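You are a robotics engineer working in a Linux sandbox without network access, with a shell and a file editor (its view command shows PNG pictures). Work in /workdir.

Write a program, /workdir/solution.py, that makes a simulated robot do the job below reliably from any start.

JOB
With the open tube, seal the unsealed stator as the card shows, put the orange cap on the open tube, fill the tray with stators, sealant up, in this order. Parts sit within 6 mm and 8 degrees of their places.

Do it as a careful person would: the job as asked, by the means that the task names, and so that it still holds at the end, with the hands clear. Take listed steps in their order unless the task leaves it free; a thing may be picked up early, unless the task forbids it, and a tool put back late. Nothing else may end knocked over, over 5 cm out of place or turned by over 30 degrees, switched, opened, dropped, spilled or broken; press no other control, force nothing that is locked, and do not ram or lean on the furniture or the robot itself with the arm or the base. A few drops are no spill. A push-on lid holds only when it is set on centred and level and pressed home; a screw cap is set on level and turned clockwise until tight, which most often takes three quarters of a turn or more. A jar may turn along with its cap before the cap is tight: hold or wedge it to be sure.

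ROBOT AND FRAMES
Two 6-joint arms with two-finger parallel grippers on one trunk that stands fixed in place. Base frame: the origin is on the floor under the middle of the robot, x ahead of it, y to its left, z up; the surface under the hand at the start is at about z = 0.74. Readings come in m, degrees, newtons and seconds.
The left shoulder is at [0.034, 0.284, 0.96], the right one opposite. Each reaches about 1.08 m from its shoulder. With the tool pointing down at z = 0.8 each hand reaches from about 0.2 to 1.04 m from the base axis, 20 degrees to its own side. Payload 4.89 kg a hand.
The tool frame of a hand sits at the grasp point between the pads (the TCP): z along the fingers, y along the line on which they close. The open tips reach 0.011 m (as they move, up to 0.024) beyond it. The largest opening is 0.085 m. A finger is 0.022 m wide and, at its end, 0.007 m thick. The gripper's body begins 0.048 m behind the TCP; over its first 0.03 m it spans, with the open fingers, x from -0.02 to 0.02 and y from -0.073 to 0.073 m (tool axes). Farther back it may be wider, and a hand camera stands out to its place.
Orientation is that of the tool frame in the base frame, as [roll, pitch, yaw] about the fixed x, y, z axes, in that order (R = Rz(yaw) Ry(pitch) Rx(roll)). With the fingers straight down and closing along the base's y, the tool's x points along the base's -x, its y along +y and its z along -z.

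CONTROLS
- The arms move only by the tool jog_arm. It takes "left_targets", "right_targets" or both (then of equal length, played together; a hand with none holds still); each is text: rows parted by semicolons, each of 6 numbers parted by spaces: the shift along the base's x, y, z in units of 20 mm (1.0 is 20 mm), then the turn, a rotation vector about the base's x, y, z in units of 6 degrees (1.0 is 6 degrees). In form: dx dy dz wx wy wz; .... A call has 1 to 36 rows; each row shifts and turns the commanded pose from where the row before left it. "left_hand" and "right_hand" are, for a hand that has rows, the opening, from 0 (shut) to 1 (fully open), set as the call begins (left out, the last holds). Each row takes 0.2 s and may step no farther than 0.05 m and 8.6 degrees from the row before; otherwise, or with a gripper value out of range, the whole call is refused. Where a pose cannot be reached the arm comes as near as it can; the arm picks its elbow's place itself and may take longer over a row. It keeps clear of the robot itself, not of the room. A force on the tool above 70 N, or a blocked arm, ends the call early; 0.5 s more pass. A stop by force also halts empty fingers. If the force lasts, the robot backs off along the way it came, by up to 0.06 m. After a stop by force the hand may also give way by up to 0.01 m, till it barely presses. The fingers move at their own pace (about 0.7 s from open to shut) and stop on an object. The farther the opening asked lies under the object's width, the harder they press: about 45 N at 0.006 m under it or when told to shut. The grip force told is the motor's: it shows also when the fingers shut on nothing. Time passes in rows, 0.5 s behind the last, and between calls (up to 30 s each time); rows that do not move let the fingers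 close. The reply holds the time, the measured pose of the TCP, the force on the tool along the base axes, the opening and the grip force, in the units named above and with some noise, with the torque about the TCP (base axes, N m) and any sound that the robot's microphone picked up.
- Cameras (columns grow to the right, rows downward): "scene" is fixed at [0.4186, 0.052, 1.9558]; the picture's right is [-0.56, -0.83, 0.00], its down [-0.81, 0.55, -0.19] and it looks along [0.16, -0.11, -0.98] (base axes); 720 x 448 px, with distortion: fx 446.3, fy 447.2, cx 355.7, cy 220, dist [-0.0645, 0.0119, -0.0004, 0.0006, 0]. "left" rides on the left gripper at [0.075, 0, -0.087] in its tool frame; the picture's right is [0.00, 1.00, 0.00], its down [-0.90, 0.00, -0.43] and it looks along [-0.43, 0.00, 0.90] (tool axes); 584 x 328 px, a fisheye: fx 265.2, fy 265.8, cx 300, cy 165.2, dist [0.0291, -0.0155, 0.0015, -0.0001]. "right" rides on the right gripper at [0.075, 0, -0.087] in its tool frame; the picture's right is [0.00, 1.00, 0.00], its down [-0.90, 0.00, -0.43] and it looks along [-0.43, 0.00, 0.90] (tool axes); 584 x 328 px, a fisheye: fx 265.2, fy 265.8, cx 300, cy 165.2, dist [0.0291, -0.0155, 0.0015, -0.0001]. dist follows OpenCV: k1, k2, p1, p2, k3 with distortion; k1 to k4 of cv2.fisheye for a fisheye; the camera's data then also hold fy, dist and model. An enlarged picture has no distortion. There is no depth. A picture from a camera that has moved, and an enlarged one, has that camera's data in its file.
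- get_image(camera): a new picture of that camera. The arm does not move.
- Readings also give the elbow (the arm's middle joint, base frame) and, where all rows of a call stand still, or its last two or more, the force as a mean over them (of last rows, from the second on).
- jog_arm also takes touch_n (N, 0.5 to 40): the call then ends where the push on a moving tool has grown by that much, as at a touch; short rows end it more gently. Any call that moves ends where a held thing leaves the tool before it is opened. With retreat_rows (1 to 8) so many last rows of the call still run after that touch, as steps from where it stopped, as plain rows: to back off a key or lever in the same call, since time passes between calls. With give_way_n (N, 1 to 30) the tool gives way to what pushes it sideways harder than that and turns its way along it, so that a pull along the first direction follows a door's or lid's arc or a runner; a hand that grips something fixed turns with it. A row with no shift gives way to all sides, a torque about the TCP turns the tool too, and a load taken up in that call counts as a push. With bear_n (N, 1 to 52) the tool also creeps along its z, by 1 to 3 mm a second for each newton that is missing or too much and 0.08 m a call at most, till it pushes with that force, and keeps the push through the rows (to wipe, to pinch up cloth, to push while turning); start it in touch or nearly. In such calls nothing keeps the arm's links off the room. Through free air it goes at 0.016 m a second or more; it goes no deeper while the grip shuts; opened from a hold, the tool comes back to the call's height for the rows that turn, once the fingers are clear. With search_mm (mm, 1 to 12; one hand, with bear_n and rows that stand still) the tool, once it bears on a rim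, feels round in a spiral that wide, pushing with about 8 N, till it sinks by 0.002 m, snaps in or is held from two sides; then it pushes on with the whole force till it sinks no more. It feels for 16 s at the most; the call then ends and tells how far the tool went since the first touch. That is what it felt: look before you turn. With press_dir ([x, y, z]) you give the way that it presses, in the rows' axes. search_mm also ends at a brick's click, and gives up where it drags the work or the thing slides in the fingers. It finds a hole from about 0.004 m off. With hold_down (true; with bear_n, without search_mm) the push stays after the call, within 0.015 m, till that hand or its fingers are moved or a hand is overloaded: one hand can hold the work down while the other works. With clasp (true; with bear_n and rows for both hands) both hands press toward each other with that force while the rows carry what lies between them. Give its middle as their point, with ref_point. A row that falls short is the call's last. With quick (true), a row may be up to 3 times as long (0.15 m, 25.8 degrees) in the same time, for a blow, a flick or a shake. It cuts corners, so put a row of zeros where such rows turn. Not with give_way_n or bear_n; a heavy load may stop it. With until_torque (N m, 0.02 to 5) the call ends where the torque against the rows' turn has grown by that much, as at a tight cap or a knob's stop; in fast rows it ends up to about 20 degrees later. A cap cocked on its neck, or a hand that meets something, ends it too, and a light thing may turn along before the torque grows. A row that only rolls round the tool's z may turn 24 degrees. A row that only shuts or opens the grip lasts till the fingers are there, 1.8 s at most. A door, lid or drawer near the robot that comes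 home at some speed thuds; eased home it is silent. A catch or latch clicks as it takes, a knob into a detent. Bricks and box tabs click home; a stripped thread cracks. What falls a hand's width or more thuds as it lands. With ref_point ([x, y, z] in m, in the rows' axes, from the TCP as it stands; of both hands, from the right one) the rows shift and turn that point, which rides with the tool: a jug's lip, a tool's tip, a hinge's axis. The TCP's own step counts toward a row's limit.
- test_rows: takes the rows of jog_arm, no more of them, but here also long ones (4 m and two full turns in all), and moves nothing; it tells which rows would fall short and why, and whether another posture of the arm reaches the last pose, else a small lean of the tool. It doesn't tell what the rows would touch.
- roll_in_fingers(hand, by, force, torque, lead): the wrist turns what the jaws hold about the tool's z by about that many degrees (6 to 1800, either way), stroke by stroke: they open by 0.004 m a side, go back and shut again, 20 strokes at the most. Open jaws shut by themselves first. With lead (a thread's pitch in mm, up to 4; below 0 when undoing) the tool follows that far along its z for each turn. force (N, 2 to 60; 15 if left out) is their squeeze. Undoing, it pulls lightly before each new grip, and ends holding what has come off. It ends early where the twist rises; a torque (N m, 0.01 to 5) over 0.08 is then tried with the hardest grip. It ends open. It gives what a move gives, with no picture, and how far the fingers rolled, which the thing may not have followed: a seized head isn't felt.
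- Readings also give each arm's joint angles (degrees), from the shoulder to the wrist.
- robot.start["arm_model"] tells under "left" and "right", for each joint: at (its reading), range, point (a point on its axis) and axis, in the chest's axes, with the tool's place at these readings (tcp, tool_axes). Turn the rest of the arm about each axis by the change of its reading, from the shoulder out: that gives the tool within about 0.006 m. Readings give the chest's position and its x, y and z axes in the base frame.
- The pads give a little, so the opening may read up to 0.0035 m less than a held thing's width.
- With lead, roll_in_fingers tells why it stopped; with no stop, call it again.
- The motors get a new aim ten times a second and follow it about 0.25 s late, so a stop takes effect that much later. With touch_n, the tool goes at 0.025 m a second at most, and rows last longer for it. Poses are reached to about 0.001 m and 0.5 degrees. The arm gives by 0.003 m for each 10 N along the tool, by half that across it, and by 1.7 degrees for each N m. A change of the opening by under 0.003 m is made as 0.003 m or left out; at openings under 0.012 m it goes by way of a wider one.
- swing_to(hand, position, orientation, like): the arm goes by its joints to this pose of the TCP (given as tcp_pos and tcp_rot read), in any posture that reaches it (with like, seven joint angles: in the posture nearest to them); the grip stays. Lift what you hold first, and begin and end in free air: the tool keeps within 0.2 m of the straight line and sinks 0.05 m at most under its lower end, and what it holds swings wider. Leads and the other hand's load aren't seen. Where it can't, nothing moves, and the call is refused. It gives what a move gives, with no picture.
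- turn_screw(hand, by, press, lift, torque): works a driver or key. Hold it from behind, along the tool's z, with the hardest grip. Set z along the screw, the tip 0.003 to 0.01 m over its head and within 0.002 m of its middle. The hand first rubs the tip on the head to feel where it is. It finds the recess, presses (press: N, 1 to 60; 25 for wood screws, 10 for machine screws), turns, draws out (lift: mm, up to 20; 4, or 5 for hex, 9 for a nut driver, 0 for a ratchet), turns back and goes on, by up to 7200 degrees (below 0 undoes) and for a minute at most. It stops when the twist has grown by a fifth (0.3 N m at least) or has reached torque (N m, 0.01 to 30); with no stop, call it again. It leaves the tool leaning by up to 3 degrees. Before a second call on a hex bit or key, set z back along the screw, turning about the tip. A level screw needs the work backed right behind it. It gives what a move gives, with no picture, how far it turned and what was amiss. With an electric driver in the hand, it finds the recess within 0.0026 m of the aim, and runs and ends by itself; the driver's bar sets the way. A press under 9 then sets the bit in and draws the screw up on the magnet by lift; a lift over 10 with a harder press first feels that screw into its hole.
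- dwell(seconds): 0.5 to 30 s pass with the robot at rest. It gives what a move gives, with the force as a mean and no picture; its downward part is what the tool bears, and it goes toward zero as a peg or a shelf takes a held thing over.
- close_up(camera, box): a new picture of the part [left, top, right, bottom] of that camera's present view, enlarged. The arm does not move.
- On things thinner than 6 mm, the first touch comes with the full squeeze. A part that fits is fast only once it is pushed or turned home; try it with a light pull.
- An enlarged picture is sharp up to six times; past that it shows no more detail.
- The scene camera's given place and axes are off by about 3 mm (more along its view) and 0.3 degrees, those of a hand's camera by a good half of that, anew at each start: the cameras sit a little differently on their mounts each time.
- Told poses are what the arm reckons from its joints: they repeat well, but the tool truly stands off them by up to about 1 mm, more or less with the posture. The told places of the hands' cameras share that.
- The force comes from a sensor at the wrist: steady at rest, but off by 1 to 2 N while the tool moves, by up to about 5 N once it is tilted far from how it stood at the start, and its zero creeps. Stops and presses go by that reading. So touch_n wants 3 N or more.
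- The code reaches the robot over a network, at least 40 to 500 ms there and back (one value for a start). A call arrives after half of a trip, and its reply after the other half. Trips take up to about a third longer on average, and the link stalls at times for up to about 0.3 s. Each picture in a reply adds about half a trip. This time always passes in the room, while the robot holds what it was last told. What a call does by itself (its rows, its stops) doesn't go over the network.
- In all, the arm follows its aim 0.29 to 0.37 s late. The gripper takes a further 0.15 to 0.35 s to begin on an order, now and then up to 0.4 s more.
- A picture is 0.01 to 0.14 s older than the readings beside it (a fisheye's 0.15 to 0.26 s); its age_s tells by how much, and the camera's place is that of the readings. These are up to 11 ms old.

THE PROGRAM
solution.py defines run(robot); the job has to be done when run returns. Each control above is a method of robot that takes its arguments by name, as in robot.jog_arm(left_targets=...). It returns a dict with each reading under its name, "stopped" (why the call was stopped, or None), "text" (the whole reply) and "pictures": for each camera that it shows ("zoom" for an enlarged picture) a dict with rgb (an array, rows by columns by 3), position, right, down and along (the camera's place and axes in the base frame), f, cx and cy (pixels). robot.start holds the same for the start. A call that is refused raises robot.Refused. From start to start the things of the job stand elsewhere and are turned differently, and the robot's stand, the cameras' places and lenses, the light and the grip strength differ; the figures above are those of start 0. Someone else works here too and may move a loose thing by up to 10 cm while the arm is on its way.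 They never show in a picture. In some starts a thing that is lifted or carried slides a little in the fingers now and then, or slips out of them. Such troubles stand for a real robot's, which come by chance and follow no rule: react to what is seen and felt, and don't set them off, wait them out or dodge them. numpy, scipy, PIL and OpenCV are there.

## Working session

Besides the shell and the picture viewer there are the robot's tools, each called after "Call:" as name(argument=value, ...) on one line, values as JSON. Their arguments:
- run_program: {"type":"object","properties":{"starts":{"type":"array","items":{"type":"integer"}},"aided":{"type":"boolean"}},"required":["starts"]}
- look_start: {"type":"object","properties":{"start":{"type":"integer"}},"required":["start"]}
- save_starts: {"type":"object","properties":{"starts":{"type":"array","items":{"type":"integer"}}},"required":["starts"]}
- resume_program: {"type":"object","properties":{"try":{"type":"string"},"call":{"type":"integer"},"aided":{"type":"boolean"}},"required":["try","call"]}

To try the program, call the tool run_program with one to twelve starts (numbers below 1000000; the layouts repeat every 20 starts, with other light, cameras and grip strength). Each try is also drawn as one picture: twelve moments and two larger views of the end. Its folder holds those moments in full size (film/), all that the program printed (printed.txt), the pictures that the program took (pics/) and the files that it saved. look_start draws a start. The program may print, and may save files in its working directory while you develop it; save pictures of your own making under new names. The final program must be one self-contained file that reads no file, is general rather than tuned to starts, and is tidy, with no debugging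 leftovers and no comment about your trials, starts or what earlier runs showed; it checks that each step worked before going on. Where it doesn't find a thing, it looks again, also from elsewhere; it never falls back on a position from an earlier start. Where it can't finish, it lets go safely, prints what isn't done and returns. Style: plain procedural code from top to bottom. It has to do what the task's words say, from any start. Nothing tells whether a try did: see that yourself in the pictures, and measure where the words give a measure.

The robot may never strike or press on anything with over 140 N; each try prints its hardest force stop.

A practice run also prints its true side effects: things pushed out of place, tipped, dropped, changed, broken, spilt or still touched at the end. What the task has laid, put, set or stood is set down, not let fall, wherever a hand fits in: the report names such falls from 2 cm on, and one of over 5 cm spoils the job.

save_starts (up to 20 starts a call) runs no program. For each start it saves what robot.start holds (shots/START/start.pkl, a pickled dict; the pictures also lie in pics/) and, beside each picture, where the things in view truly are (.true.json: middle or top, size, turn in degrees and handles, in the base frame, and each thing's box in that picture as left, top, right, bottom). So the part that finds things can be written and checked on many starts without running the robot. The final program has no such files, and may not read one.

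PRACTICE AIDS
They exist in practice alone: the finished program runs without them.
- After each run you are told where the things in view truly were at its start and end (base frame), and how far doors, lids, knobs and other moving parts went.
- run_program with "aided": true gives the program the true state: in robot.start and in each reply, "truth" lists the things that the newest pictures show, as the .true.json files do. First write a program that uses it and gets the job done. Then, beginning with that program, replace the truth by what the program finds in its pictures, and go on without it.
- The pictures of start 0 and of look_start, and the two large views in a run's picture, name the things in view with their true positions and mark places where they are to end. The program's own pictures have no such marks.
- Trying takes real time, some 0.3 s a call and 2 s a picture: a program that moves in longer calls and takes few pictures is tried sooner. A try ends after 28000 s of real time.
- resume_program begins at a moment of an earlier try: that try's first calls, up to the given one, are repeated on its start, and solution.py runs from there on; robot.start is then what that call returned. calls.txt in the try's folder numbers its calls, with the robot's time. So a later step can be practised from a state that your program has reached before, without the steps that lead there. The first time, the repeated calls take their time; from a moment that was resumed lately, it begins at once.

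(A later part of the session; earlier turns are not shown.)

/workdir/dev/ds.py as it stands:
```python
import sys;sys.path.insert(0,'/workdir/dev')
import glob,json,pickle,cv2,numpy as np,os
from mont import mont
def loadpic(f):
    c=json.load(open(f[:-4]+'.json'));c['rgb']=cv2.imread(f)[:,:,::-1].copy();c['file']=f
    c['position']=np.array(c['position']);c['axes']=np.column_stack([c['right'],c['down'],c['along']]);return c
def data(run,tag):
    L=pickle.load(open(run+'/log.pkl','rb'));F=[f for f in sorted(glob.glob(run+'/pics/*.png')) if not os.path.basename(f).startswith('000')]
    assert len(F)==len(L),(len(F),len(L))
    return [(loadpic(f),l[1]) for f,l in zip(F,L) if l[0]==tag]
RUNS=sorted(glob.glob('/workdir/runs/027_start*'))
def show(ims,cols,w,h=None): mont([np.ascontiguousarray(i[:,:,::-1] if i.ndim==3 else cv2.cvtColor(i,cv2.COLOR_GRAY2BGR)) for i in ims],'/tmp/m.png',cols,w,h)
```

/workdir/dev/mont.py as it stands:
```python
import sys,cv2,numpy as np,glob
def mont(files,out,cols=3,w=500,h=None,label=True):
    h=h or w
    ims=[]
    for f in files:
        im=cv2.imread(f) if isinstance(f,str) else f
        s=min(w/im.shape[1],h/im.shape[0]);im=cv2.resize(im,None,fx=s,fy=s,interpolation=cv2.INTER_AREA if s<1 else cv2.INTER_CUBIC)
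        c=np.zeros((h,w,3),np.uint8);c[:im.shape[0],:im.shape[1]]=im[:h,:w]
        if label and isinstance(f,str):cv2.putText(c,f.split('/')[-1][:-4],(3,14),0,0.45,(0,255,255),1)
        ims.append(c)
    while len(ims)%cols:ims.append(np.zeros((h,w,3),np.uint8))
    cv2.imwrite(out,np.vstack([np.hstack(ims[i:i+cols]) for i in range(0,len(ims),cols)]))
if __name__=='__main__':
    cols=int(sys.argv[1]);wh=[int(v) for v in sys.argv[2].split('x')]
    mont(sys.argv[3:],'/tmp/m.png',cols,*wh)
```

```bash
cd /workdir/dev; cat parts/p3b.py parts/p3c.py
```

```text
# The tube

def nozzle():
    """The pose of the tube in the left hand: its tip, and the way to its tail."""
    tcp, axes = tool("left")
    return np.r_[tcp + axes @ world.held[:3], axes @ world.held[3:]]


def note_nozzle(pose):
    tcp, axes = tool("left")
    world.held = np.r_[(pose[:3] - tcp) @ axes, unit(pose[3:]) @ axes]


def point_nozzle(tip, yaw, elevation, **how):
    """Take the held tube's tip to a place, with its tail toward yaw and its nozzle raised by the elevation."""
    tilt = np.degrees(np.arctan2(-world.held[3], -world.held[5])) - 90 - elevation
    return move("left", tip - attitude(yaw, tilt) @ world.held[:3], yaw, tilt, **how) and holds("left")


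def find_tube():
    """The pose of the tube on the bench, from close by."""
    for view in outlooks("left", world.tube):
        pose, score = spot_tube(view, world.tube)
        if score < 0.4:
            continue
        middle = pose[:3] + 0.075 * pose[3:]
        move("left", at_height(middle, TABLE + 0.16), wrap(bearing(pose[3:]), -15), 0, 0.045)
        seeds = scatter(lying(pose, bearing(pose[3:])), [0.015, 0.015, 0, 0.15, 0.15, 0], 4000)
        pose, score = fit([photo("left", middle, 0.09)], tube_model, seeds, [0.002, 0.002, 0, 0.02, 0.02, 0],
                          0.002, 0.0005)
        if score > 0.42:
            return lying(pose, bearing(pose[3:]))
    raise RuntimeError("the tube was not found")


def pinch_tube():
    """Close on the tube just firmly enough to carry it without any flow; tell whether that worked."""
    for _ in range(4):
        grip("left", world.hold)
        force = np.mean([(pause(0.5), reading("left", "gripper_force"))[1] for _ in range(3)])
        if 5.5 < force < 8.3:
            return True
        world.hold = np.clip(world.hold + np.clip((force - 6.8) / 3000, -0.001, 0.002), 0.024, 0.03)
        grip("left", 0.036)
    return False


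def take_tube(tilt):
    """Take the tube by its body with the left hand at this tilt, and lift it."""
    for _ in range(5):
        world.tube = find_tube()
        if world.tube_home is None:
            world.tube_home = world.tube
        yaw = wrap(bearing(world.tube[3:]), -15)
        body = at_height(world.tube[:3] + 0.08 * world.tube[3:], TABLE + 0.011)
        tcp = body - (0.0145 + max(0, tilt) / 1e4) * attitude(yaw, tilt)[:, 2] + max(0, -tilt) / 1.2e4 * UP
        if move("left", tcp + 0.04 * UP, yaw, tilt) and lower("left", tcp):
            view = photo("left", world.tube[:3] + 0.02 * world.tube[3:], 0.04)
            seeds = scatter(world.tube, [0.006, 0.006, 0, 0.05, 0.05, 0], 1000)
            pose, score = fit([view], nozzle_model, seeds, [0.001, 0.001, 0, 0.01, 0.01, 0], 0.001, 0.0003)
            if score > 0.3 and apart(pose, world.tube) < 0.005 and pinch_tube():
                note_nozzle(pose)
                if rise("left", tcp[2] + 0.035) and holds("left"):
                    return
        grip("left", 0.045)
    raise RuntimeError("the tube could not be taken")


def lay_tube():
    """Lay the held tube where it was at first; tell whether it stayed in the hand until then."""
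    tip, yaw = world.tube_home[:3], wrap(bearing(world.tube_home[3:]), -15)
    carried = rise("left", tool("left")[0][2] + 0.02) and point_nozzle(tip + 0.03 * UP, yaw, 6)
    if carried:
        point_nozzle(tip, yaw, 6, step=0.004, touch_n=3)
    world.tube = nozzle()
    grip("left", 0.045)
    rise("left", TABLE + 0.12)
    return carried


def see_nozzle(shift=0.0):
    """Measure the held nozzle with both cameras, the right one's place mended by a shift; tell whether it shows."""
    guess = nozzle()
    views = [photo(hand, guess[:3] + 0.02 * guess[3:], 0.035) for hand in BASES]
    views[1]["position"] += shift
    seeds = scatter(guess, [0.008, 0.008, 0.008, 0.15, 0.15, 0.15], 10000)
    pose, score = fit(views, nozzle_model, seeds, [0.001, 0.001, 0.001, 0.02, 0.02, 0.02], 0.002, 0.0002, 600)
    if score > 0.3:
        note_nozzle(pose)
    return score > 0.3


# Sealing

def bead():
    return bead_volume(photo("left", nozzle()[:3], 0.012), nozzle())


def draw_bead():
    """Squeeze the tube in pulses until a bead that is enough for one joint hangs at its tip."""
    volume = bead()
    for _ in range(12):
        if volume > 22 or not holds("left"):
            break
        grip("left", world.hold - world.squeeze)
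        force = reading("left", "gripper_force")
        grip("left", world.hold)
        before, volume = volume, bead()
        if volume - before < 12 and force < 16:
            world.squeeze += 0.0006
    return volume > 22


def seal_joints(stator, bare):
    """Put a bead on each joint in the list and strike it off; stop early if the stator or the tube has moved."""
    eye = hub(stator) + 0.233 * (UP - heading(120))
    move("right", eye - attitude(120, 20) @ MOUNT, 120, 20)
    clear = [world.tube_home[:3] + run * world.tube_home[3:] for run in np.arange(0, 0.17, 0.01)]
    station = at_height(min(clear, key=lambda place: abs(apart(place, stator) - 0.1)), TABLE + 0.04)
    if not (point_nozzle(station, 30, -56) and see_nozzle() and point_nozzle(hub(stator) + 0.02 * UP, 30, -56)):
        return
    sightings = [fit_stator(photo(hand, hub(stator), 0.045), stator, 0.015) for hand in BASES]
    if min(score for _, score in sightings) < 0.35:
        return
    (stator, _), (witnessed, _) = sightings
    shift, misses = (stator - witnessed)[:3], 0
    if not point_nozzle(station, 30, -56):
        return
    while bare and misses < 4:
        if not (draw_bead() and see_nozzle(shift)):
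            return
        joint = placed(stator, polar(*JOINTS[bare[0]]))[0] - 0.0007 * misses * UP
        if not point_nozzle(joint + 0.012 * UP, 30, -56):
            return
        found, score = fit_stator(photo("right", hub(stator), 0.045), witnessed, 0.01)
        if score < 0.2 or apart(found, witnessed) > 0.001 or abs(wrap(found[3] - witnessed[3])) > 3:
            return
        point_nozzle(joint, 30, -56, step=0.004)
        pause(3)
        if not (point_nozzle(joint + 0.018 * UP, 30, -56) and point_nozzle(station, 30, -56)):
            return
        misses = 0 if bead() < 12 else misses + 1
        if not misses:
            bare.pop(0)


def seal_stator():
    stator = find_unsealed()
    world.tube, world.tube_home = stator[:3] + [0, 0.12, 0], None
    world.hold, world.squeeze = 0.0276, 0.0031
    bare = list(range(len(JOINTS)))
    for _ in range(6):
        if not holds("left"):
            park("right")
            take_tube(-40)
        seal_joints(stator, bare)
        world.tube = nozzle()
        if holds("left"):
            rise("left", tool("left")[0][2] + 0.01)
            lay_tube()
        park("left")
        stator = find_stator(stator, lambda view, found: True)
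        if not bare:
            world.stator = stator
            return
    raise RuntimeError(f"{len(bare)} joints are still bare")


# Capping

def find_cap():
    """The middle of the cap on the bench, and the way from there to its mouth."""
    for view in outlooks("right", world.cap):
        for points in spot_caps(view, world.cap, 0.4)[:2]:
            place = points.mean(0)
            for _ in range(3):
                move("right", at_height(place, TABLE + 0.22) - attitude(0, -15) @ MOUNT, 0, -15, 0.04)
                found = spot_caps(photo("right", place, 0.06), place, 0.05)
                if not found:
                    break
                before, place = place, found[0].mean(0)
                if apart(before, place) < 0.015:
                    spans, ways = np.linalg.eigh(np.cov(found[0].T))
                    runs = (found[0] - place) @ ways[:, 2]
                    if spans[2] < 4 * spans[1]:
                        return place, -UP
                    return place, -np.sign(np.mean(runs ** 3)) * ways[:, 2]
    raise RuntimeError("the cap was not found")


def take_cap():
    """Take the cap with the right hand; give the yaw and tilt that hold its mouth down, and the mouth's place."""
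    for _ in range(5):
        world.cap, mouthward = find_cap()
        if mouthward[2] < -0.5:
            yaw, tilt, upright = 90, 0, 0
            tcp, mouth = at_height(world.cap, TABLE + 0.035), at_height(world.cap, TABLE)
        else:
            yaw, tilt, upright = bearing(-mouthward), -35, 55
            mouth = at_height(world.cap + 0.0175 * mouthward, TABLE + 0.007)
            tcp = at_height(mouth - 0.026 * mouthward, TABLE + 0.012) - 0.017 * attitude(yaw, tilt)[:, 2]
        if move("right", tcp + 0.035 * UP, yaw, tilt) and lower("right", tcp):
            grip("right", 0.006)
            tcp, axes = tool("right")
            if holds("right") and reading("right", "width") < 0.016 and rise("right", tcp[2] + 0.045):
                return 90, upright, (mouth - tcp) @ axes
        grip("right", 0.04)
    raise RuntimeError("the cap could not be taken")


def fit_cap(views, guess, reach):
    seeds = scatter(guess, [reach, reach, reach, 0.15, 0.15, 0], 5000)
    return fit(views, cap_model, seeds, [0.001, 0.001, 0.001, 0.02, 0.02, 0], 0.002, 0.0003)


def cap_depth():
    """How far down the upright nozzle the cap's mouth lies, or None if the cap is not on it."""
    pose = nozzle()
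    view = photo("left", pose[:3] + 0.025 * pose[3:], 0.04)
    depths = np.arange(0.01, 0.05, 0.0001)
    scores = likeness([view], cap_model, np.array([np.r_[pose[:3] + depth * pose[3:], -pose[3:]] for depth in depths]),
                      0.0005)
    return depths[np.argmax(scores)] if scores.max() > 0.25 else None


def stand_tube():
    """Stand the held tube on its tail; tell whether it stands."""
    top = at_height(world.tube_home[:3] + 0.085 * world.tube_home[3:], TABLE + 0.172)
    if not (rise("left", TABLE + 0.09) and point_nozzle(top + 0.02 * UP, 50, 90)):
        return False
    point_nozzle(top - 0.006 * UP, 50, 90, step=0.003, touch_n=3)
    return holds("left")


def slip_cap_on():
    """Bring the cap over the upright nozzle, line them up by both cameras, and slide it on."""
    yaw, tilt, mouth = take_cap()
    offset, tip = attitude(yaw, tilt) @ mouth, nozzle()[:3]
    beside, above = tip - [0, 0.1, 0], tip + 0.018 * UP
    route = [at_height(beside, TABLE + 0.05), at_height(beside, above[2]), above - [0, 0.025, 0]]
    if not (all(move("right", place - offset, yaw, tilt) for place in route) and see_nozzle()):
        return
    for _ in range(4):
        tip = nozzle()[:3]
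        if not move("right", tip + 0.012 * UP - offset, yaw, tilt):
            return
        tcp = tool("right")[0]
        pose, score = fit_cap([photo(hand, tcp + offset + 0.01 * UP, 0.03) for hand in BASES],
                              np.r_[tcp + offset, UP], 0.006)
        if score < 0.25:
            return
        offset = pose[:3] - tcp
        if apart(pose, tip) < 0.0015:
            lower("right", tip + 0.036 * nozzle()[3:] - offset, 3)
            if (tool("right")[0] + offset)[2] < tip[2] - 0.02:
                grip("right", 0.035)
                rise("right", tip[2] + 0.05)
            return


def press_cap():
    """Press on the cap with shut fingertips while the bench backs the tube; tell whether it clicked."""
    contact = nozzle()[:3] + 0.026 * UP
    move("right", contact + 0.022 * UP, 90, 0)
    grip("right", 0)
    lower("right", contact - 0.006 * UP)
    clicked = False
    for _ in range(14):
        jog("right", [row(-0.001 * UP)] * 2)
        clicked = clicked or "snap" in world.readings["text"]
        if clicked or reading("right", "wrist_force")[2] > 48:
            break
    rise("right", contact[2] + 0.04)
    return clicked


def cap_tube():
    world.cap = world.stator[:3] - [0, 0.13, 0]
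    for _ in range(5):
        if not holds("left"):
            park("right")
            take_tube(10)
            if not stand_tube():
                world.tube = nozzle()
                continue
        if cap_depth() is None:
            slip_cap_on()
        if cap_depth() is not None and not holds("right") and press_cap():
            park("right")
            lay_tube()
            park("left")
            return
    raise RuntimeError("the cap did not click home")
```

```bash
cd /workdir/dev; cat parts/p3d.py; cat trace.py; cat vt.py
```

```text
# Filling the tray

def pocket_of(pose):
    """The pocket in which a stator is seated, or None."""
    gaps = apart(placed(world.tray, POCKETS), pose)
    return int(np.argmin(gaps)) if gaps.min() < 0.01 and pose[2] < TABLE + 0.005 and lean(pose) < 5 else None


def next_pocket(hand):
    """The free pocket that this hand reaches best as against the other."""
    other = "left" if hand == "right" else "right"
    pockets = placed(world.tray, POCKETS)
    costs = apart(pockets, BASES[hand]) ** 8 - apart(pockets, BASES[other]) ** 8
    return min(set(range(len(POCKETS))) - world.seated, key=lambda pocket: costs[pocket])


def next_stator(hand, duds):
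    """A stator for this hand that is not yet seated, strays on the tray first; and the places of those around it."""
    side = 1 if hand == "left" else -1
    for shift in (None, (-0.15, 0.35), (0.1, 0.35), (-0.2, 0)):
        view = see_tray(hand) if shift is None else look_down(hand, world.tray[:2] + np.multiply(shift, [1, side]))
        filled = placed(world.tray, POCKETS)[list(world.seated)]
        found = [(place, score) for place, score in spot_stators(view) if np.all(apart(filled, place) > 0.025)]
        sure = [place for place, score in found if score > 0.48]
        strays = [place for place, _ in found if on_tray(place, -0.01)]
        loose = [place for place in sure if side * (place[1] - world.tray[1] - 0.1) > 0]
        loose.sort(key=lambda place: apart(place, world.tray))
        for place in strays + loose:
            if apart(place, BASES[hand]) < 1 and all(apart(place, dud) > 0.02 for dud in duds):
                return place, [other for other in sure if apart(other, place) > 0.05]
    return None, []


def take_stator(hand, pose, yaw, tilt):
    """Grip a stator by its rim and lift it clear of the tray; tell whether it is held."""
    along = attitude(yaw, tilt)[:, 2]
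    tcp = hub(pose) - 0.009 * along
    if move(hand, tcp - 0.028 * along, yaw, tilt):
        lower(hand, tcp, 5)
        if np.linalg.norm(tool(hand)[0] - tcp) < 0.008:
            grip(hand, 0.072)
            if holds(hand) and reading(hand, "width") > 0.076:
                return rise(hand, max(TABLE + 0.077, tcp[2] + 0.025 + lean(pose) / 1500)) and holds(hand)
    return False


def seat_stator(hand, pose, pocket, tilt):
    """Carry the held stator, whose pose is given in the tool frame, to a pocket and set it down there."""
    centre, across = pose
    for _ in range(4):
        _, yaw, lowest = pocket_stance(hand, pocket, tilt)
        axes, target = attitude(yaw, tilt), placed(world.tray, POCKETS)[pocket]
        if not move(hand, at_height(target - axes @ centre, max(tool(hand)[0][2], TABLE + 0.077)), yaw, tilt):
            return
        tcp, axes = tool(hand)
        guess = np.r_[tcp + axes @ centre - 0.021 * UP, bearing(axes @ across), 0, 0]
        view = photo(hand, hub(guess), 0.06)
        found, score = fit([view], stator_model, scatter(guess, [0.008, 0.008, 0.005, 15, 15, 15], 5000),
                           [0.001, 0.001, 0.002, 3, 3, 3], 0.002, 0.0003, 600)
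        found = found if score > 0.45 else guess
        centre = (hub(found) - tcp) @ axes
        if lean(found) > 8:
            tilt += np.degrees(np.arcsin(frame(found)[:, 2] @ heading(yaw)))
            continue
        shift = target - found[:3]
        move(hand, at_height(tcp + shift, tcp[2] + shift[2] + 0.04))
        lower(hand, at_height(tcp + shift, max(lowest, tcp[2] + shift[2] + 0.002)))
        if not holds(hand):
            return
        if (tool(hand)[0] + axes @ centre)[2] - 0.021 < target[2] + 0.017:
            grip(hand, 0.083)
            rise(hand, TABLE + 0.13)
            view = photo(hand, target + 0.02 * UP, 0.06)
            found, score = free_fit(view, fit_stator(view, target, 0.01)[0])
            if score > 0.5 and pocket_of(found) == pocket:
                world.seated.add(pocket)
            return
        see_tray(hand)
    raise RuntimeError("a stator would not go into its pocket")


def fill_with(hand):
    """Seat every stator that this hand can find."""
    duds = []
    for _ in range(20):
        place, others = next_stator(hand, duds) if len(world.seated) < len(POCKETS) else (None, [])
        if place is None:
            break
        pocket = next_pocket(hand)
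        pose, _ = inspect(hand, place, others, pocket)
        if pose is None:
            duds.append(place)
        elif pocket_of(pose) is not None:
            world.seated.add(pocket_of(pose))
        else:
            yaw, tilt, level = plan_grasp(hand, pose, others, pocket)
            if take_stator(hand, pose, yaw, tilt):
                axes = attitude(yaw, tilt)
                seat_stator(hand, (0.009 * UP, frame(pose)[:, 0] @ axes), pocket, level)
            if pocket not in world.seated:
                near = apart(placed(world.tray, POCKETS), tool(hand)[0]) < 0.1
                world.seated -= set(np.flatnonzero(near))
                grip(hand, OPEN)
    park(hand)


def fill_tray():
    for hand in ("left", "right") * 3:
        fill_with(hand)
        if len(world.seated) == len(POCKETS):
            return
    raise RuntimeError(f"only {len(world.seated)} stators are seated")


# The job

def let_go():
    """Set down whatever a hand still holds, and take both hands away."""
    for hand in ("right", "left"):
        if holds(hand):
            lower(hand, at_height(tool(hand)[0], TABLE + 0.025), 3)
            grip(hand, OPEN)
        park(hand)


def run(robot):
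    steps = [("sealing the stator", seal_stator), ("capping the tube", cap_tube), ("filling the tray", fill_tray)]
    try:
        get_bearings(robot)
        while steps:
            steps[0][1]()
            steps.pop(0)
    except (RuntimeError, robot.Refused) as trouble:
        print(f"Not done: {', '.join(name for name, _ in steps)} ({trouble}).")
        let_go()


# ---- dev trace
import time as _time, functools as _ft, traceback as _tb
np.set_printoptions(precision=4, suppress=True, linewidth=200, legacy='1.25')
_L = []; _N = [0, 0]
def _fmt(x):
    if isinstance(x, dict): return 'view'
    if isinstance(x, (tuple, list)): return '(' + ','.join(_fmt(v) for v in x[:6]) + ')'
    if isinstance(x, (float, np.floating)): return '%.4g' % x
    if callable(x): return x.__name__
    if isinstance(x, np.ndarray) and x.size > 8: return 'arr'
    return str(x)
def _log(s): _L.append('%6.1f #%d %s%s' % (world.readings['clock'] if hasattr(world, 'readings') else 0, _N[1], ' ' * _N[0], s))
def _wrapf(name, enter=False):
    f = globals()[name]
    @_ft.wraps(f)
    def g(*a, **k):
        if enter: _log('> %s %s' % (name, _fmt(a))); _N[0] += 1
        try: r = f(*a, **k)
        finally:
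            if enter: _N[0] -= 1
        if name == 'fit':
            if a[1] is not blot_model and not (a[1] is stator_model and a[4] == 0.003): _log('fit %s %s' % (a[1].__name__, _fmt(r)))
        elif name == 'move':
            h = a[0]; e = (tool(h)[0] - a[1]) * 1000
            _log('move %s %s %s err %s F%s w%.4f g%.1f%s' % (h[0], a[1].round(4), np.round(stance(h)), e.round(1), reading(h, 'wrist_force'), reading(h, 'width'), reading(h, 'gripper_force'), '' if r else ' FAIL'))
        elif name == 'grip':
            h = a[0]; _log('grip %s %.4f w%.4f g%.1f' % (h[0], a[1], reading(h, 'width'), reading(h, 'gripper_force')))
        elif name == 'jog':
            e = [l[:110] for l in world.readings['text'].split('\n') if not l.startswith(('left', 'right', 'chest', 'clock', 'hardest', 'stops so'))]
            if e: _log('NOTE %s' % e)
        else: _log('< %s %s' % (name, _fmt(r)))
        return r
    globals()[name] = g
for _n in 'fit move grip jog plan_grasp bare_joints bead_volume spot_wall cap_depth pocket_of'.split(): _wrapf(_n)
for _n in 'see_tray inspect find_stator calibrate find_tube take_tube lay_tube see_nozzle draw_bead seal_joints find_cap take_cap stand_tube slip_cap_on press_cap next_stator take_stator seat_stator fill_with seal_stator cap_tube fill_tray'.split(): _wrapf(_n, True)
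class _Count:
    def __init__(s, r): s.r = r
    def __getattr__(s, n):
        f = getattr(s.r, n)
        if n in ('start', 'Refused'): return f
        def g(*a, **k):
            _N[1] += 1; return f(*a, **k)
        return g
_run = run
def run(robot):
    try: _run(_Count(robot))
    except BaseException: _L.append(_tb.format_exc()); raise
    finally:
        _log('mount %s' % getattr(world, 'mount_error', None)); open('log.txt', 'w').write('\n'.join(_L) + '\n')
import sys;sys.path.insert(0,'/workdir/dev')
from ds import *
import glob as _g,time
for f in ['p1']+sorted(os.path.basename(x)[:-3] for x in _g.glob('/workdir/dev/parts/p2*.py')): exec(open(f'/workdir/dev/parts/{f}.py').read())
def V(run,tag): return [(develop(v),t) for v,t in data(run,tag)]
def near(truth,name,P): return min([t for t in truth if name in t['name'] and ('tray' in name or 'tray' not in t['name'])],key=lambda t:np.linalg.norm(np.array(t['centre'])-P),default=None)
def aim(v,z):
    H,W=v['rgb'].shape[:2];d=v['axes']@[(W/2-v['cx'])/v['f'],(H/2-v['cy'])/v['f'],1];return v['position']+d*(z-v['position'][2])/d[2]
np.set_printoptions(precision=2,suppress=True,linewidth=200)
```

View /workdir/start0/pics/000_scene.png

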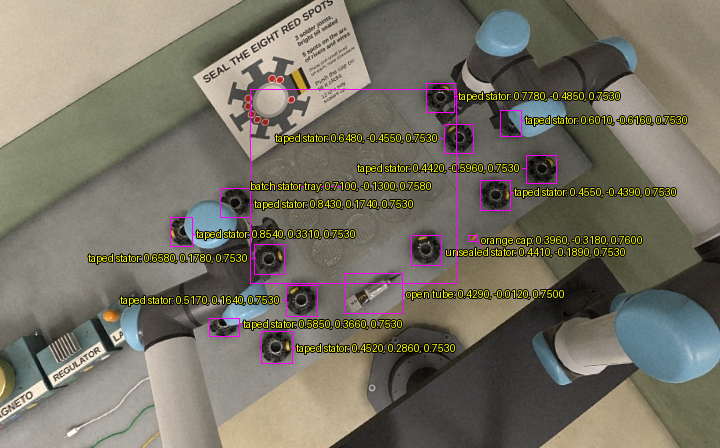

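```bash
cd /workdir; ls runs; ls dev; cat dev/ds.py; ls runs/029*/ ; ls runs/029*/pics | head -80 | tr '\n' ' '; cat start0/pics/000_scene.true.json 2>/dev/null | head -50
```

```text
002_start0
003_start0
004_start0
005_start0
006_start1
007_start1
008_start1
009_start1
010_start1
011_start1
012_start1
013_start1
014_start1
015_start1
016_start1
017_start1
018_start1
019_start1
020_start1
021_start1
022_start0
022_start2
022_start3
023_start1
024_start1
025_start1
026_start0
027_start23
027_start24
027_start27
027_start28
027_start37
027_start38
027_start45
027_start46
028_start31
028_start34
028_start36
029_start0
an.py
build.sh
crop.py
ds.py
e1.py
e10.py
e11.py
e12.py
e2.py
e3.py
e4.py
e5.py
e6.py
e7.py
e7h.py
e8.py
e9.py
g0.py
g1.py
g2.py
kin.py
lib0.py
mont.py
parts
trace.py
vt.py
import sys;sys.path.insert(0,'/workdir/dev')
import glob,json,pickle,cv2,numpy as np,os
from mont import mont
def loadpic(f):
    c=json.load(open(f[:-4]+'.json'));c['rgb']=cv2.imread(f)[:,:,::-1].copy();c['file']=f
    c['position']=np.array(c['position']);c['axes']=np.column_stack([c['right'],c['down'],c['along']]);return c
def data(run,tag):
    L=pickle.load(open(run+'/log.pkl','rb'));F=[f for f in sorted(glob.glob(run+'/pics/*.png')) if not os.path.basename(f).startswith('000')]
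    assert len(F)==len(L),(len(F),len(L))
    return [(loadpic(f),l[1]) for f,l in zip(F,L) if l[0]==tag]
RUNS=sorted(glob.glob('/workdir/runs/027_start*'))
def show(ims,cols,w,h=None): mont([np.ascontiguousarray(i[:,:,::-1] if i.ndim==3 else cv2.cvtColor(i,cv2.COLOR_GRAY2BGR)) for i in ims],'/tmp/m.png',cols,w,h)
calls.txt
film
film.png
log.txt
pics
printed.txt
solution.py
000_left.json 000_left.png 000_right.json 000_right.png 000_scene.json 000_scene.png 004_right.json 004_right.png 006_right.json 006_right.png 009_zoom.json 009_zoom.png 012_zoom.json 012_zoom.png 014_zoom.json 014_zoom.png 017_zoom.json 017_zoom.png 021_zoom.json 021_zoom.png 023_zoom.json 023_zoom.png 026_zoom.json 026_zoom.png 030_left.json 030_left.png 032_zoom.json 032_zoom.png 036_zoom.json 036_zoom.png 046_zoom.json 046_zoom.png 047_zoom.json 047_zoom.png 050_zoom.json 050_zoom.png 051_zoom.json 051_zoom.png 053_zoom.json 053_zoom.png 054_zoom.json 054_zoom.png 055_zoom.json 055_zoom.png 058_zoom.json 058_zoom.png 064_zoom.json 064_zoom.png 065_zoom.json 065_zoom.png 066_zoom.json 066_zoom.png 067_zoom.json 067_zoom.png 070_zoom.json 070_zoom.png 076_zoom.json 076_zoom.png 077_zoom.json 077_zoom.png 078_zoom.json 078_zoom.png 079_zoom.json 079_zoom.png 082_zoom.json 082_zoom.png 088_zoom.json 088_zoom.png 089_zoom.json 089_zoom.png 090_zoom.json 090_zoom.png 091_zoom.json 091_zoom.png 094_zoom.json 094_zoom.png 100_zoom.json 100_zoom.png 101_zoom.json 101_zoom.png 
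```

```bash
cd /workdir; grep -E "grip l|NOTE|bead|take_tube|draw_bead" runs/029_start0/log.txt | cut -c1-130 | head -90; cat runs/029_start0/printed.txt | head -30
```

```text
  47.5 #21  > take_tube (-40)
  63.9 #29   grip l 0.0276 w0.0295 g5.9
  68.8 #33  < take_tube None
  83.3 #41   > draw_bead ()
  83.3 #42    < bead_volume 108.7
  83.3 #42   < draw_bead True
  95.5 #51   < bead_volume 2.145
  95.5 #51   > draw_bead ()
  95.5 #52    < bead_volume 122.4
  95.5 #52   < draw_bead True
 108.1 #61   < bead_volume 2.145
 108.1 #61   > draw_bead ()
 108.1 #62    < bead_volume 147.9
 108.1 #62   < draw_bead True
 120.8 #71   < bead_volume 5.887
 120.8 #71   > draw_bead ()
 120.8 #72    < bead_volume 80.65
 120.8 #72   < draw_bead True
 133.8 #81   < bead_volume 24.44
 133.8 #81   > draw_bead ()
 133.8 #82    < bead_volume 29.66
 133.8 #82   < draw_bead True
 146.4 #91   < bead_volume 222.7
 146.4 #91   > draw_bead ()
 146.4 #92    < bead_volume 17.16
 148.4 #93    grip l 0.0245 w0.0284 g21.7
 150.2 #94    grip l 0.0276 w0.0276 g0.0
 150.2 #95    < bead_volume 137.3
 150.2 #95   < draw_bead True
 168.6 #104  > take_tube (-40)
 183.9 #112   grip l 0.0276 w0.0300 g6.9
 188.8 #116  < take_tube None
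 202.5 #124   > draw_bead ()
 202.5 #125    < bead_volume 73.64
 202.5 #125   < draw_bead True
 214.8 #134   < bead_volume 2.855
 214.8 #134   > draw_bead ()
 214.8 #135    < bead_volume 2.855
 217.3 #136    grip l 0.0245 w0.0288 g20.3
 219.0 #137    grip l 0.0276 w0.0276 g0.1
 219.0 #138    < bead_volume 147.9
 219.0 #138   < draw_bead True
 237.7 #147  > take_tube (-40)
 252.4 #155   grip l 0.0276 w0.0295 g5.8
 257.3 #159  < take_tube None
 271.2 #167   > draw_bead ()
 271.2 #168    < bead_volume 195.5
 271.2 #168   < draw_bead True
 283.6 #177   < bead_volume 4.19
 283.6 #177   > draw_bead ()
 283.6 #178    < bead_volume 4.19
 285.6 #179    grip l 0.0245 w0.0293 g23.3
 287.3 #180    grip l 0.0276 w0.0276 g0.1
 287.3 #181    < bead_volume 237.3
 287.3 #181   < draw_bead True
 305.8 #190  > take_tube (-40)
 321.1 #198   grip l 0.0276 w0.0288 g3.2
 326.1 #202   grip l 0.0360 w0.0360 g0.0
 328.0 #203   grip l 0.0266 w0.0288 g5.5
 332.9 #207  < take_tube None
 346.6 #215   > draw_bead ()
 346.6 #216    < bead_volume 47.09
 346.6 #216   < draw_bead True
 359.1 #225   < bead_volume 29.66
 359.1 #225   > draw_bead ()
 359.1 #226    < bead_volume 27.84
 359.1 #226   < draw_bead True
 371.8 #235   < bead_volume 6.54
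 371.8 #235   > draw_bead ()
 371.8 #236    < bead_volume 6.54
 373.8 #237    grip l 0.0235 w0.0284 g23.0
 375.5 #238    grip l 0.0266 w0.0267 g0.1
 375.5 #239    < bead_volume 5.278
 375.5 #239   < draw_bead False
 393.2 #246  > take_tube (-40)
 409.5 #254   NOTE ['stopped in row 1 (left hand): the held thing left the tool; the commanded pose is now the measured one']
 409.5 #254   grip l 0.0266 w0.0280 g2.0
 414.8 #258   grip l 0.0360 w0.0364 g0.1
 416.3 #259   grip l 0.0256 w0.0276 g6.2
 421.2 #263  < take_tube None
 434.8 #271   > draw_bead ()
 434.8 #272    < bead_volume 55.07
 434.8 #272   < draw_bead True
 447.3 #281   < bead_volume 7.989
 447.3 #281   > draw_bead ()
 447.3 #282    < bead_volume 7.989
 449.9 #283    grip l 0.0225 w0.0272 g21.8
 451.8 #284    grip l 0.0256 w0.0260 g0.1
 451.8 #285    < bead_volume 7.24
 451.8 #285   < draw_bead False
Not done: capping the tube, filling the tray (the cap was not found).
```

```bash
cd /workdir; for r in 015 016 017 018 019 020 021; do echo $r $(ls runs/${r}_start1/pics | grep png | tr '\n' ' '); done; cat dev/mont.py; cat runs/018_start1/solution.py | tail -50
```

```text
015 023_scene.png 036_left.png 037_zoom.png 038_right.png 039_zoom.png
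016 023_scene.png 027_left.png 028_zoom.png 036_zoom.png 037_right.png 038_zoom.png
017 023_scene.png 027_right.png 028_zoom.png 030_scene.png 031_zoom.png 034_zoom.png
018 023_scene.png 027_left.png 028_zoom.png 035_right.png 036_zoom.png 042_zoom.png 043_zoom.png 044_zoom.png 045_zoom.png 046_zoom.png 047_zoom.png 048_zoom.png 049_zoom.png 050_zoom.png 051_zoom.png 052_zoom.png 057_zoom.png 058_zoom.png
019 023_scene.png 029_right.png 030_zoom.png 037_zoom.png 041_zoom.png 042_left.png 043_zoom.png 044_scene.png 045_zoom.png
020 047_zoom.png 050_left.png 051_zoom.png 054_zoom.png 060_zoom.png 066_zoom.png 072_zoom.png 073_zoom.png
021 048_zoom.png 054_left.png 055_zoom.png 062_zoom.png 068_zoom.png 072_zoom.png
import sys,cv2,numpy as np,glob
def mont(files,out,cols=3,w=500,h=None,label=True):
    h=h or w
    ims=[]
    for f in files:
        im=cv2.imread(f) if isinstance(f,str) else f
        s=min(w/im.shape[1],h/im.shape[0]);im=cv2.resize(im,None,fx=s,fy=s,interpolation=cv2.INTER_AREA if s<1 else cv2.INTER_CUBIC)
        c=np.zeros((h,w,3),np.uint8);c[:im.shape[0],:im.shape[1]]=im[:h,:w]
        if label and isinstance(f,str):cv2.putText(c,f.split('/')[-1][:-4],(3,14),0,0.45,(0,255,255),1)
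        ims.append(c)
    while len(ims)%cols:ims.append(np.zeros((h,w,3),np.uint8))
    cv2.imwrite(out,np.vstack([np.hstack(ims[i:i+cols]) for i in range(0,len(ims),cols)]))
if __name__=='__main__':
    cols=int(sys.argv[1]);wh=[int(v) for v in sys.argv[2].split('x')]
    mont(sys.argv[3:],'/tmp/m.png',cols,*wh)
    if r['stopped']: print('STOP',r['stopped'])
    return r
SPOTS=[(20.5,-33.4,22.5),(20.5,38.4,22.5),(20.5,60.1,22.5),(21.9,140.5,22),(22.5,160.1,22),(21.9,183.3,22),(22.5,205.2,22),(21.9,228,22)]
def beadsize(c,dist):
    g=c['rgb'].astype('f4').mean(2);H,W=g.shape
    bg=np.median(g);m=(g<bg*0.62).astype('u1')
    m=cv2.morphologyEx(m,cv2.MORPH_CLOSE,np.ones((5,5),'u1'))
    n,l,st,_=cv2.connectedComponentsWithStats(m)
    k=np.bincount(l[-3][l[-3]>0]).argmax();m=l==k
    ys=np.where(m.any(1))[0];wd=np.array([np.ptp(np.where(m[y])[0])+1 for y in ys])
    s=dist/c['f']*1000
    i=int(8/s);j=[q for q in range(3,i) if wd[q]>=wd[max(0,q-int(.7/s)):q+int(.7/s)].max()]
    d=wd[j[0]]*s if j else 0
    return round(float(d),2),round(float(d**3*np.pi/6),1),round(float(ys[0]*s),2)
def beadsize(c,tip):
    g=c['rgb'].astype('f4').mean(2)
    bg=np.median(g);m=(g<bg*0.62).astype('u1')
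    m=cv2.morphologyEx(m,cv2.MORPH_CLOSE,np.ones((5,5),'u1'))
    n,l,st,_=cv2.connectedComponentsWithStats(m)
    if not (l[-3]>0).any(): return None
    k=np.bincount(l[-3][l[-3]>0]).argmax();m=l==k
    ys=np.where(m.any(1))[0];wd=np.array([np.ptp(np.where(m[y])[0])+1 for y in ys])
    s=(tip-c['position'])@c['along']/c['f']*1000
    u=proj(c,tip)[0]
    d=wd[ys<u[1]+2].max()*s
    return round(float(d),2),round(float(d**3*np.pi/6),1),round(float((u[1]-ys[0])*s),2)
def setup(robot):
    begin(robot)
    S['tip']=np.array([0.5044,-0.1536,0.7725])
    c=S['c']=np.array([0.50285,-0.2289,0.7406]);yaw=np.degrees(np.arctan2(0.0312,-0.0241))-112.5
    S['P']=lambda r,a,z:c+np.array([r*np.cos(np.radians(a+yaw)),r*np.sin(np.radians(a+yaw)),z])/1000
    S['cur']=S['tip'].copy()
    to(S['tip']+[0,0,.005]);S['home']=S['cur'].copy()
    return [S['P'](*s) for s in SPOTS]
def to(p,n=2,**k):
    shift('left',p-S['cur'],n,**k);S['cur']=p.copy()
def lk(tag):
    r=zoom('left',S['cur'],0.018);print(tag,S['r']['clock'],S['r']['left_gripper_force'],beadsize(r['pictures']['zoom'],S['cur']))
def run(robot):
    sp=setup(robot)
    grip('left',.0223,1);grip('left',.0269,1);lk('formed')
    p=S['P'](20.5,-33.4-11,22.5)
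    to(p+[0,0,.012],3);to(p+[0,0,-.0005],2);dwell(3);rep('left')
    to(p+[0,0,.012],1);zoom('right',sp[0],0.02)
    to(sp[2]+[0,0,.012],3);to(sp[2]+[0,0,.0025],2);dwell(2)
    grip('left',.0238,1);rep('left')
    for i in range(11):
        zoom('right',sp[2],0.02)
    grip('left',.0269,1);rep('left')
    to(sp[2]+[0,0,.02],1);to(S['home'],3);lk('after');zoom('right',sp[0],0.02)
```

```bash
cd /workdir; python3 dev/mont.py 6 250x250 runs/016_start1/pics/028_zoom.png runs/016_start1/pics/036_zoom.png runs/017_start1/pics/0{28,31,34}_zoom.png runs/018_start1/pics/0{28,57}_zoom.png runs/014_start1/pics/*zoom.png runs/013_start1/pics/*zoom.png runs/029_start0/pics/0{53,64}_zoom.png; ls runs/01[1-4]_start1/pics/*zoom.png | wc -l
```

```text
48
```

View /tmp/m.png

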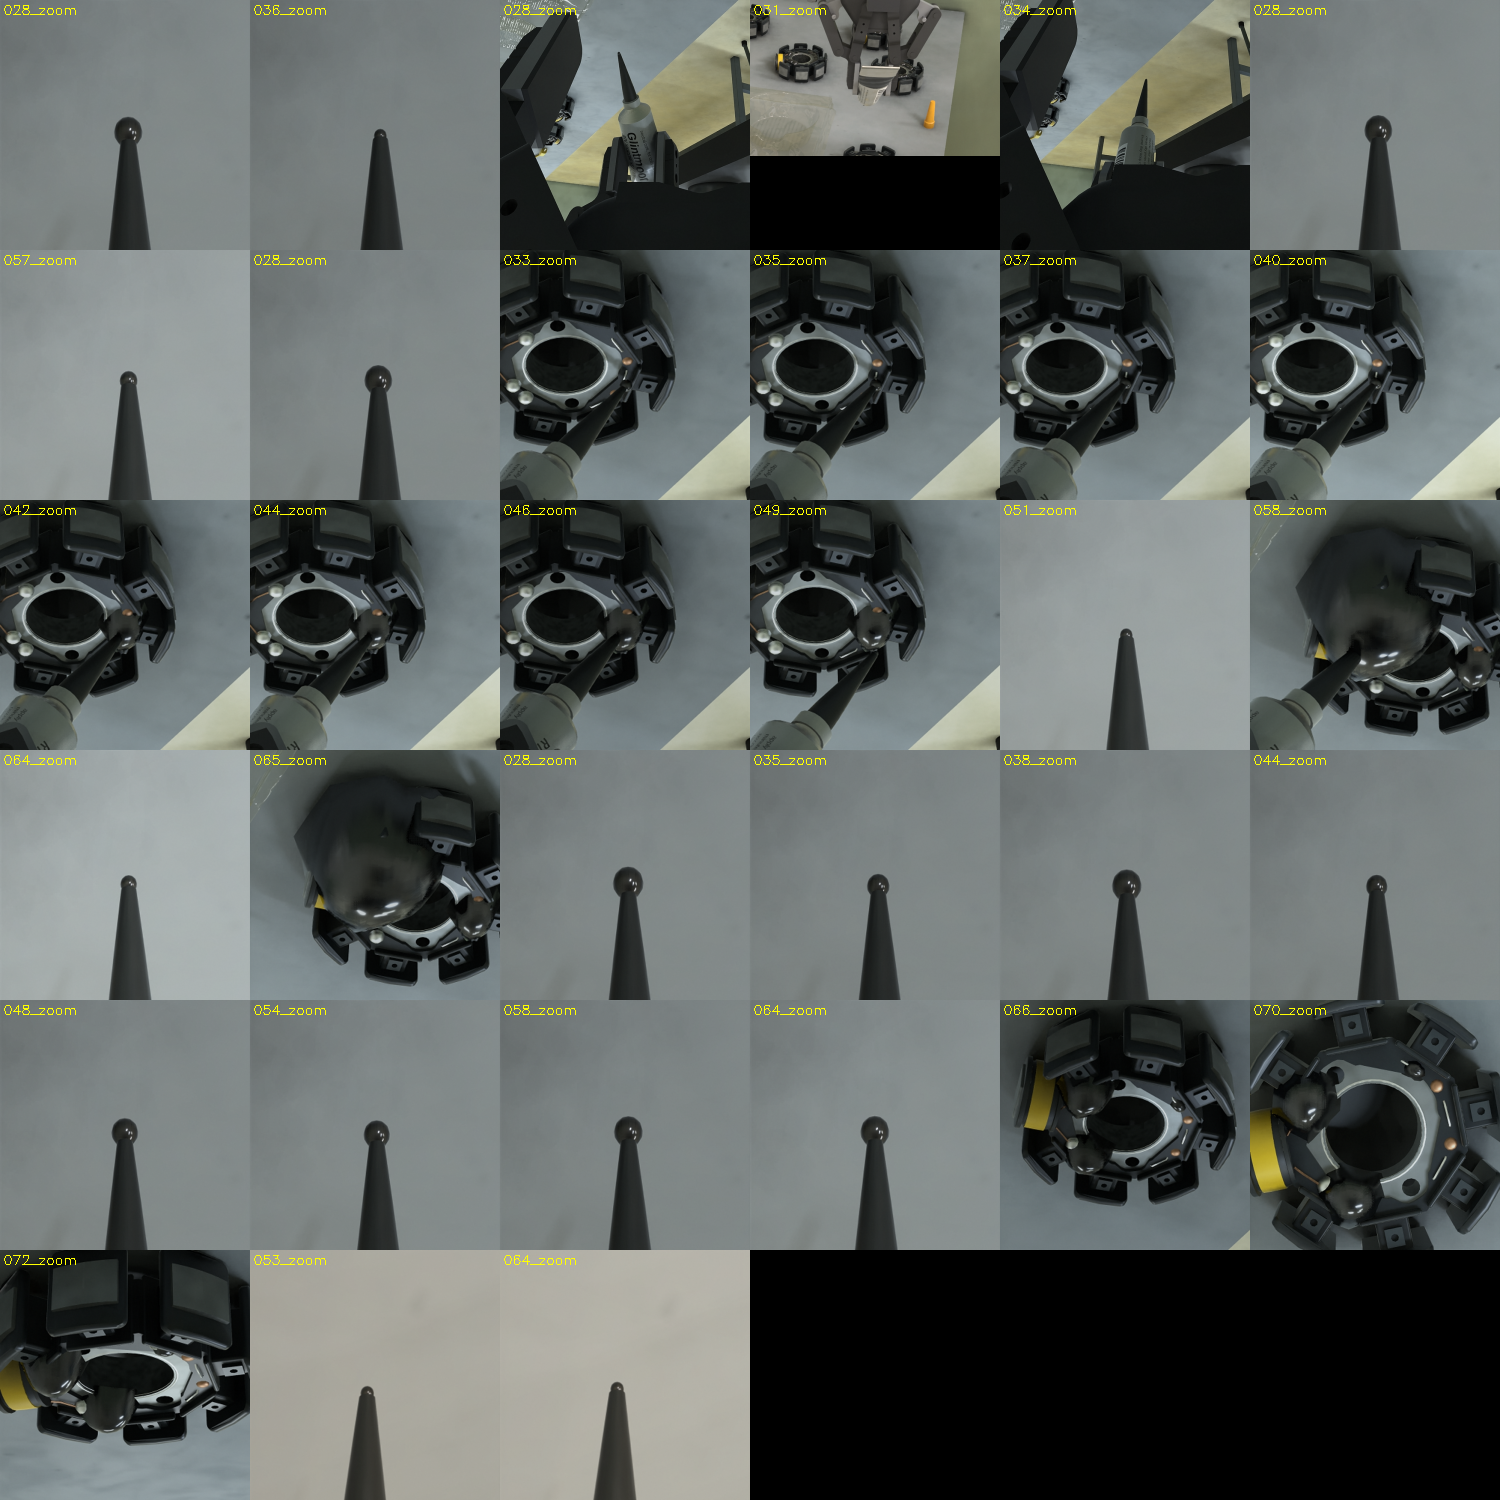

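```bash
cd /workdir; grep -nE "stand_tube|cap_depth|slip_cap|see_nozzle|take_cap" runs/029_start0/log.txt | tail -22 | cut -c1-150; ls runs/029_start0/pics/*.png | tail -45 | xargs -n1 basename | tr '\n' ' '; cat dev/kin.py
```

```text
299: 359.1 #228   < see_nozzle True
343: 429.1 #265   > see_nozzle ()
345: 429.1 #267   < see_nozzle True
353: 434.8 #272   > see_nozzle ([ 0.0006 -0.0002  0.    ])
355: 434.8 #274   < see_nozzle True
427: 568.6 #347   > see_nozzle ()
429: 568.6 #349   < see_nozzle True
437: 574.3 #354   > see_nozzle ([ 0.0011 -0.0001  0.    ])
439: 574.3 #356   < see_nozzle True
492: 662.5 #405  > stand_tube ()
497: 670.5 #408  < stand_tube True
498: 670.5 #409  < cap_depth None
499: 670.5 #409  > slip_cap_on ()
500: 670.5 #409   > take_cap ()
509: 686.6 #417   < take_cap (90,0,[ 0.0005 -0.0001  0.0343])
513: 692.8 #420   > see_nozzle ()
515: 692.8 #422   < see_nozzle False
516: 692.8 #422  < slip_cap_on None
517: 692.8 #423  < cap_depth None
518: 692.8 #424  < cap_depth None
519: 692.8 #424  > slip_cap_on ()
520: 692.8 #424   > take_cap ()
321_zoom.png 322_zoom.png 325_zoom.png 329_right.png 331_zoom.png 335_left.png 337_zoom.png 340_zoom.png 365_left.png 368_zoom.png 370_left.png 372_left.png 374_left.png 376_zoom.png 378_left.png 380_zoom.png 384_zoom.png 392_zoom.png 393_zoom.png 395_zoom.png 396_zoom.png 398_zoom.png 399_zoom.png 400_zoom.png 402_zoom.png 408_zoom.png 418_right.png 420_zoom.png 424_left.png 426_left.png 428_zoom.png 431_zoom.png 456_zoom.png 458_right.png 460_zoom.png 469_zoom.png 470_zoom.png 471_zoom.png 472_zoom.png 474_right.png 476_right.png 478_right.png 480_right.png 482_right.png 484_right.png import sys;sys.path.insert(0,'/workdir/dev')
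from lib0 import *
from scipy.optimize import least_squares
M=pickle.load(open('/workdir/shots/1/start.pkl','rb'))['arm_model']
def fk(h,q):
    m=M[h];R=np.eye(3);t=np.zeros(3);pts=[]
    for a,p,ax,v in zip(m['at'],m['point'],m['axis'],q):
        p=np.array(p);pts.append(R@p+t+[0,0,.96])
        Q=Rot.from_rotvec(np.array(ax)*np.radians(v-a)).as_matrix()
        t=t+R@(p-Q@p);R=R@Q
    return R@np.array(m['tcp'])+t+[0,0,.96],R@np.array(m['tool_axes']).T,np.array(pts)
def ik(h,p,R,q0):
    def f(q):
        a,B,_=fk(h,q);return np.r_[(a-p)*5,Rot.from_matrix(B@R.T).as_rotvec(),(q[2])*1e-3]
    r=least_squares(f,q0,x_scale=50,method='lm')
    return r.x,np.abs(r.fun).max()
def path(h,poses,n=6):
    q=np.array(M[h]['at'],float);p0,R0,_=fk(h,q);out=[]
    for p,R in poses:
        w=Rot.from_matrix(R@R0.T).as_rotvec();qs=[];low=9
        for s in np.linspace(0,1,n+1)[1:]:
            q,e=ik(h,p0+(p-p0)*s,Rot.from_rotvec(w*s).as_matrix()@R0,q);qs.append(q);low=min(low,fk(h,q)[2][4:,2].min())
        rg=np.array(M[h]['range']);mg=np.delete(np.minimum(np.array(qs)-rg[:,0],rg[:,1]-np.array(qs)).min(0),2)
        out.append((q.round(0),round(e,4),round(low,3),round(mg.min()),fk(h,q)[2]));p0,R0=p,R
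    return out
def layout(k):
    T={}
    for c in('scene','left','right'):
        for t in json.load(open(f'/workdir/shots/{k}/pics/000_{c}.true.json'))['things']:T[(t['name'],tuple(t['centre']))]=t
    return list(T.values())
```

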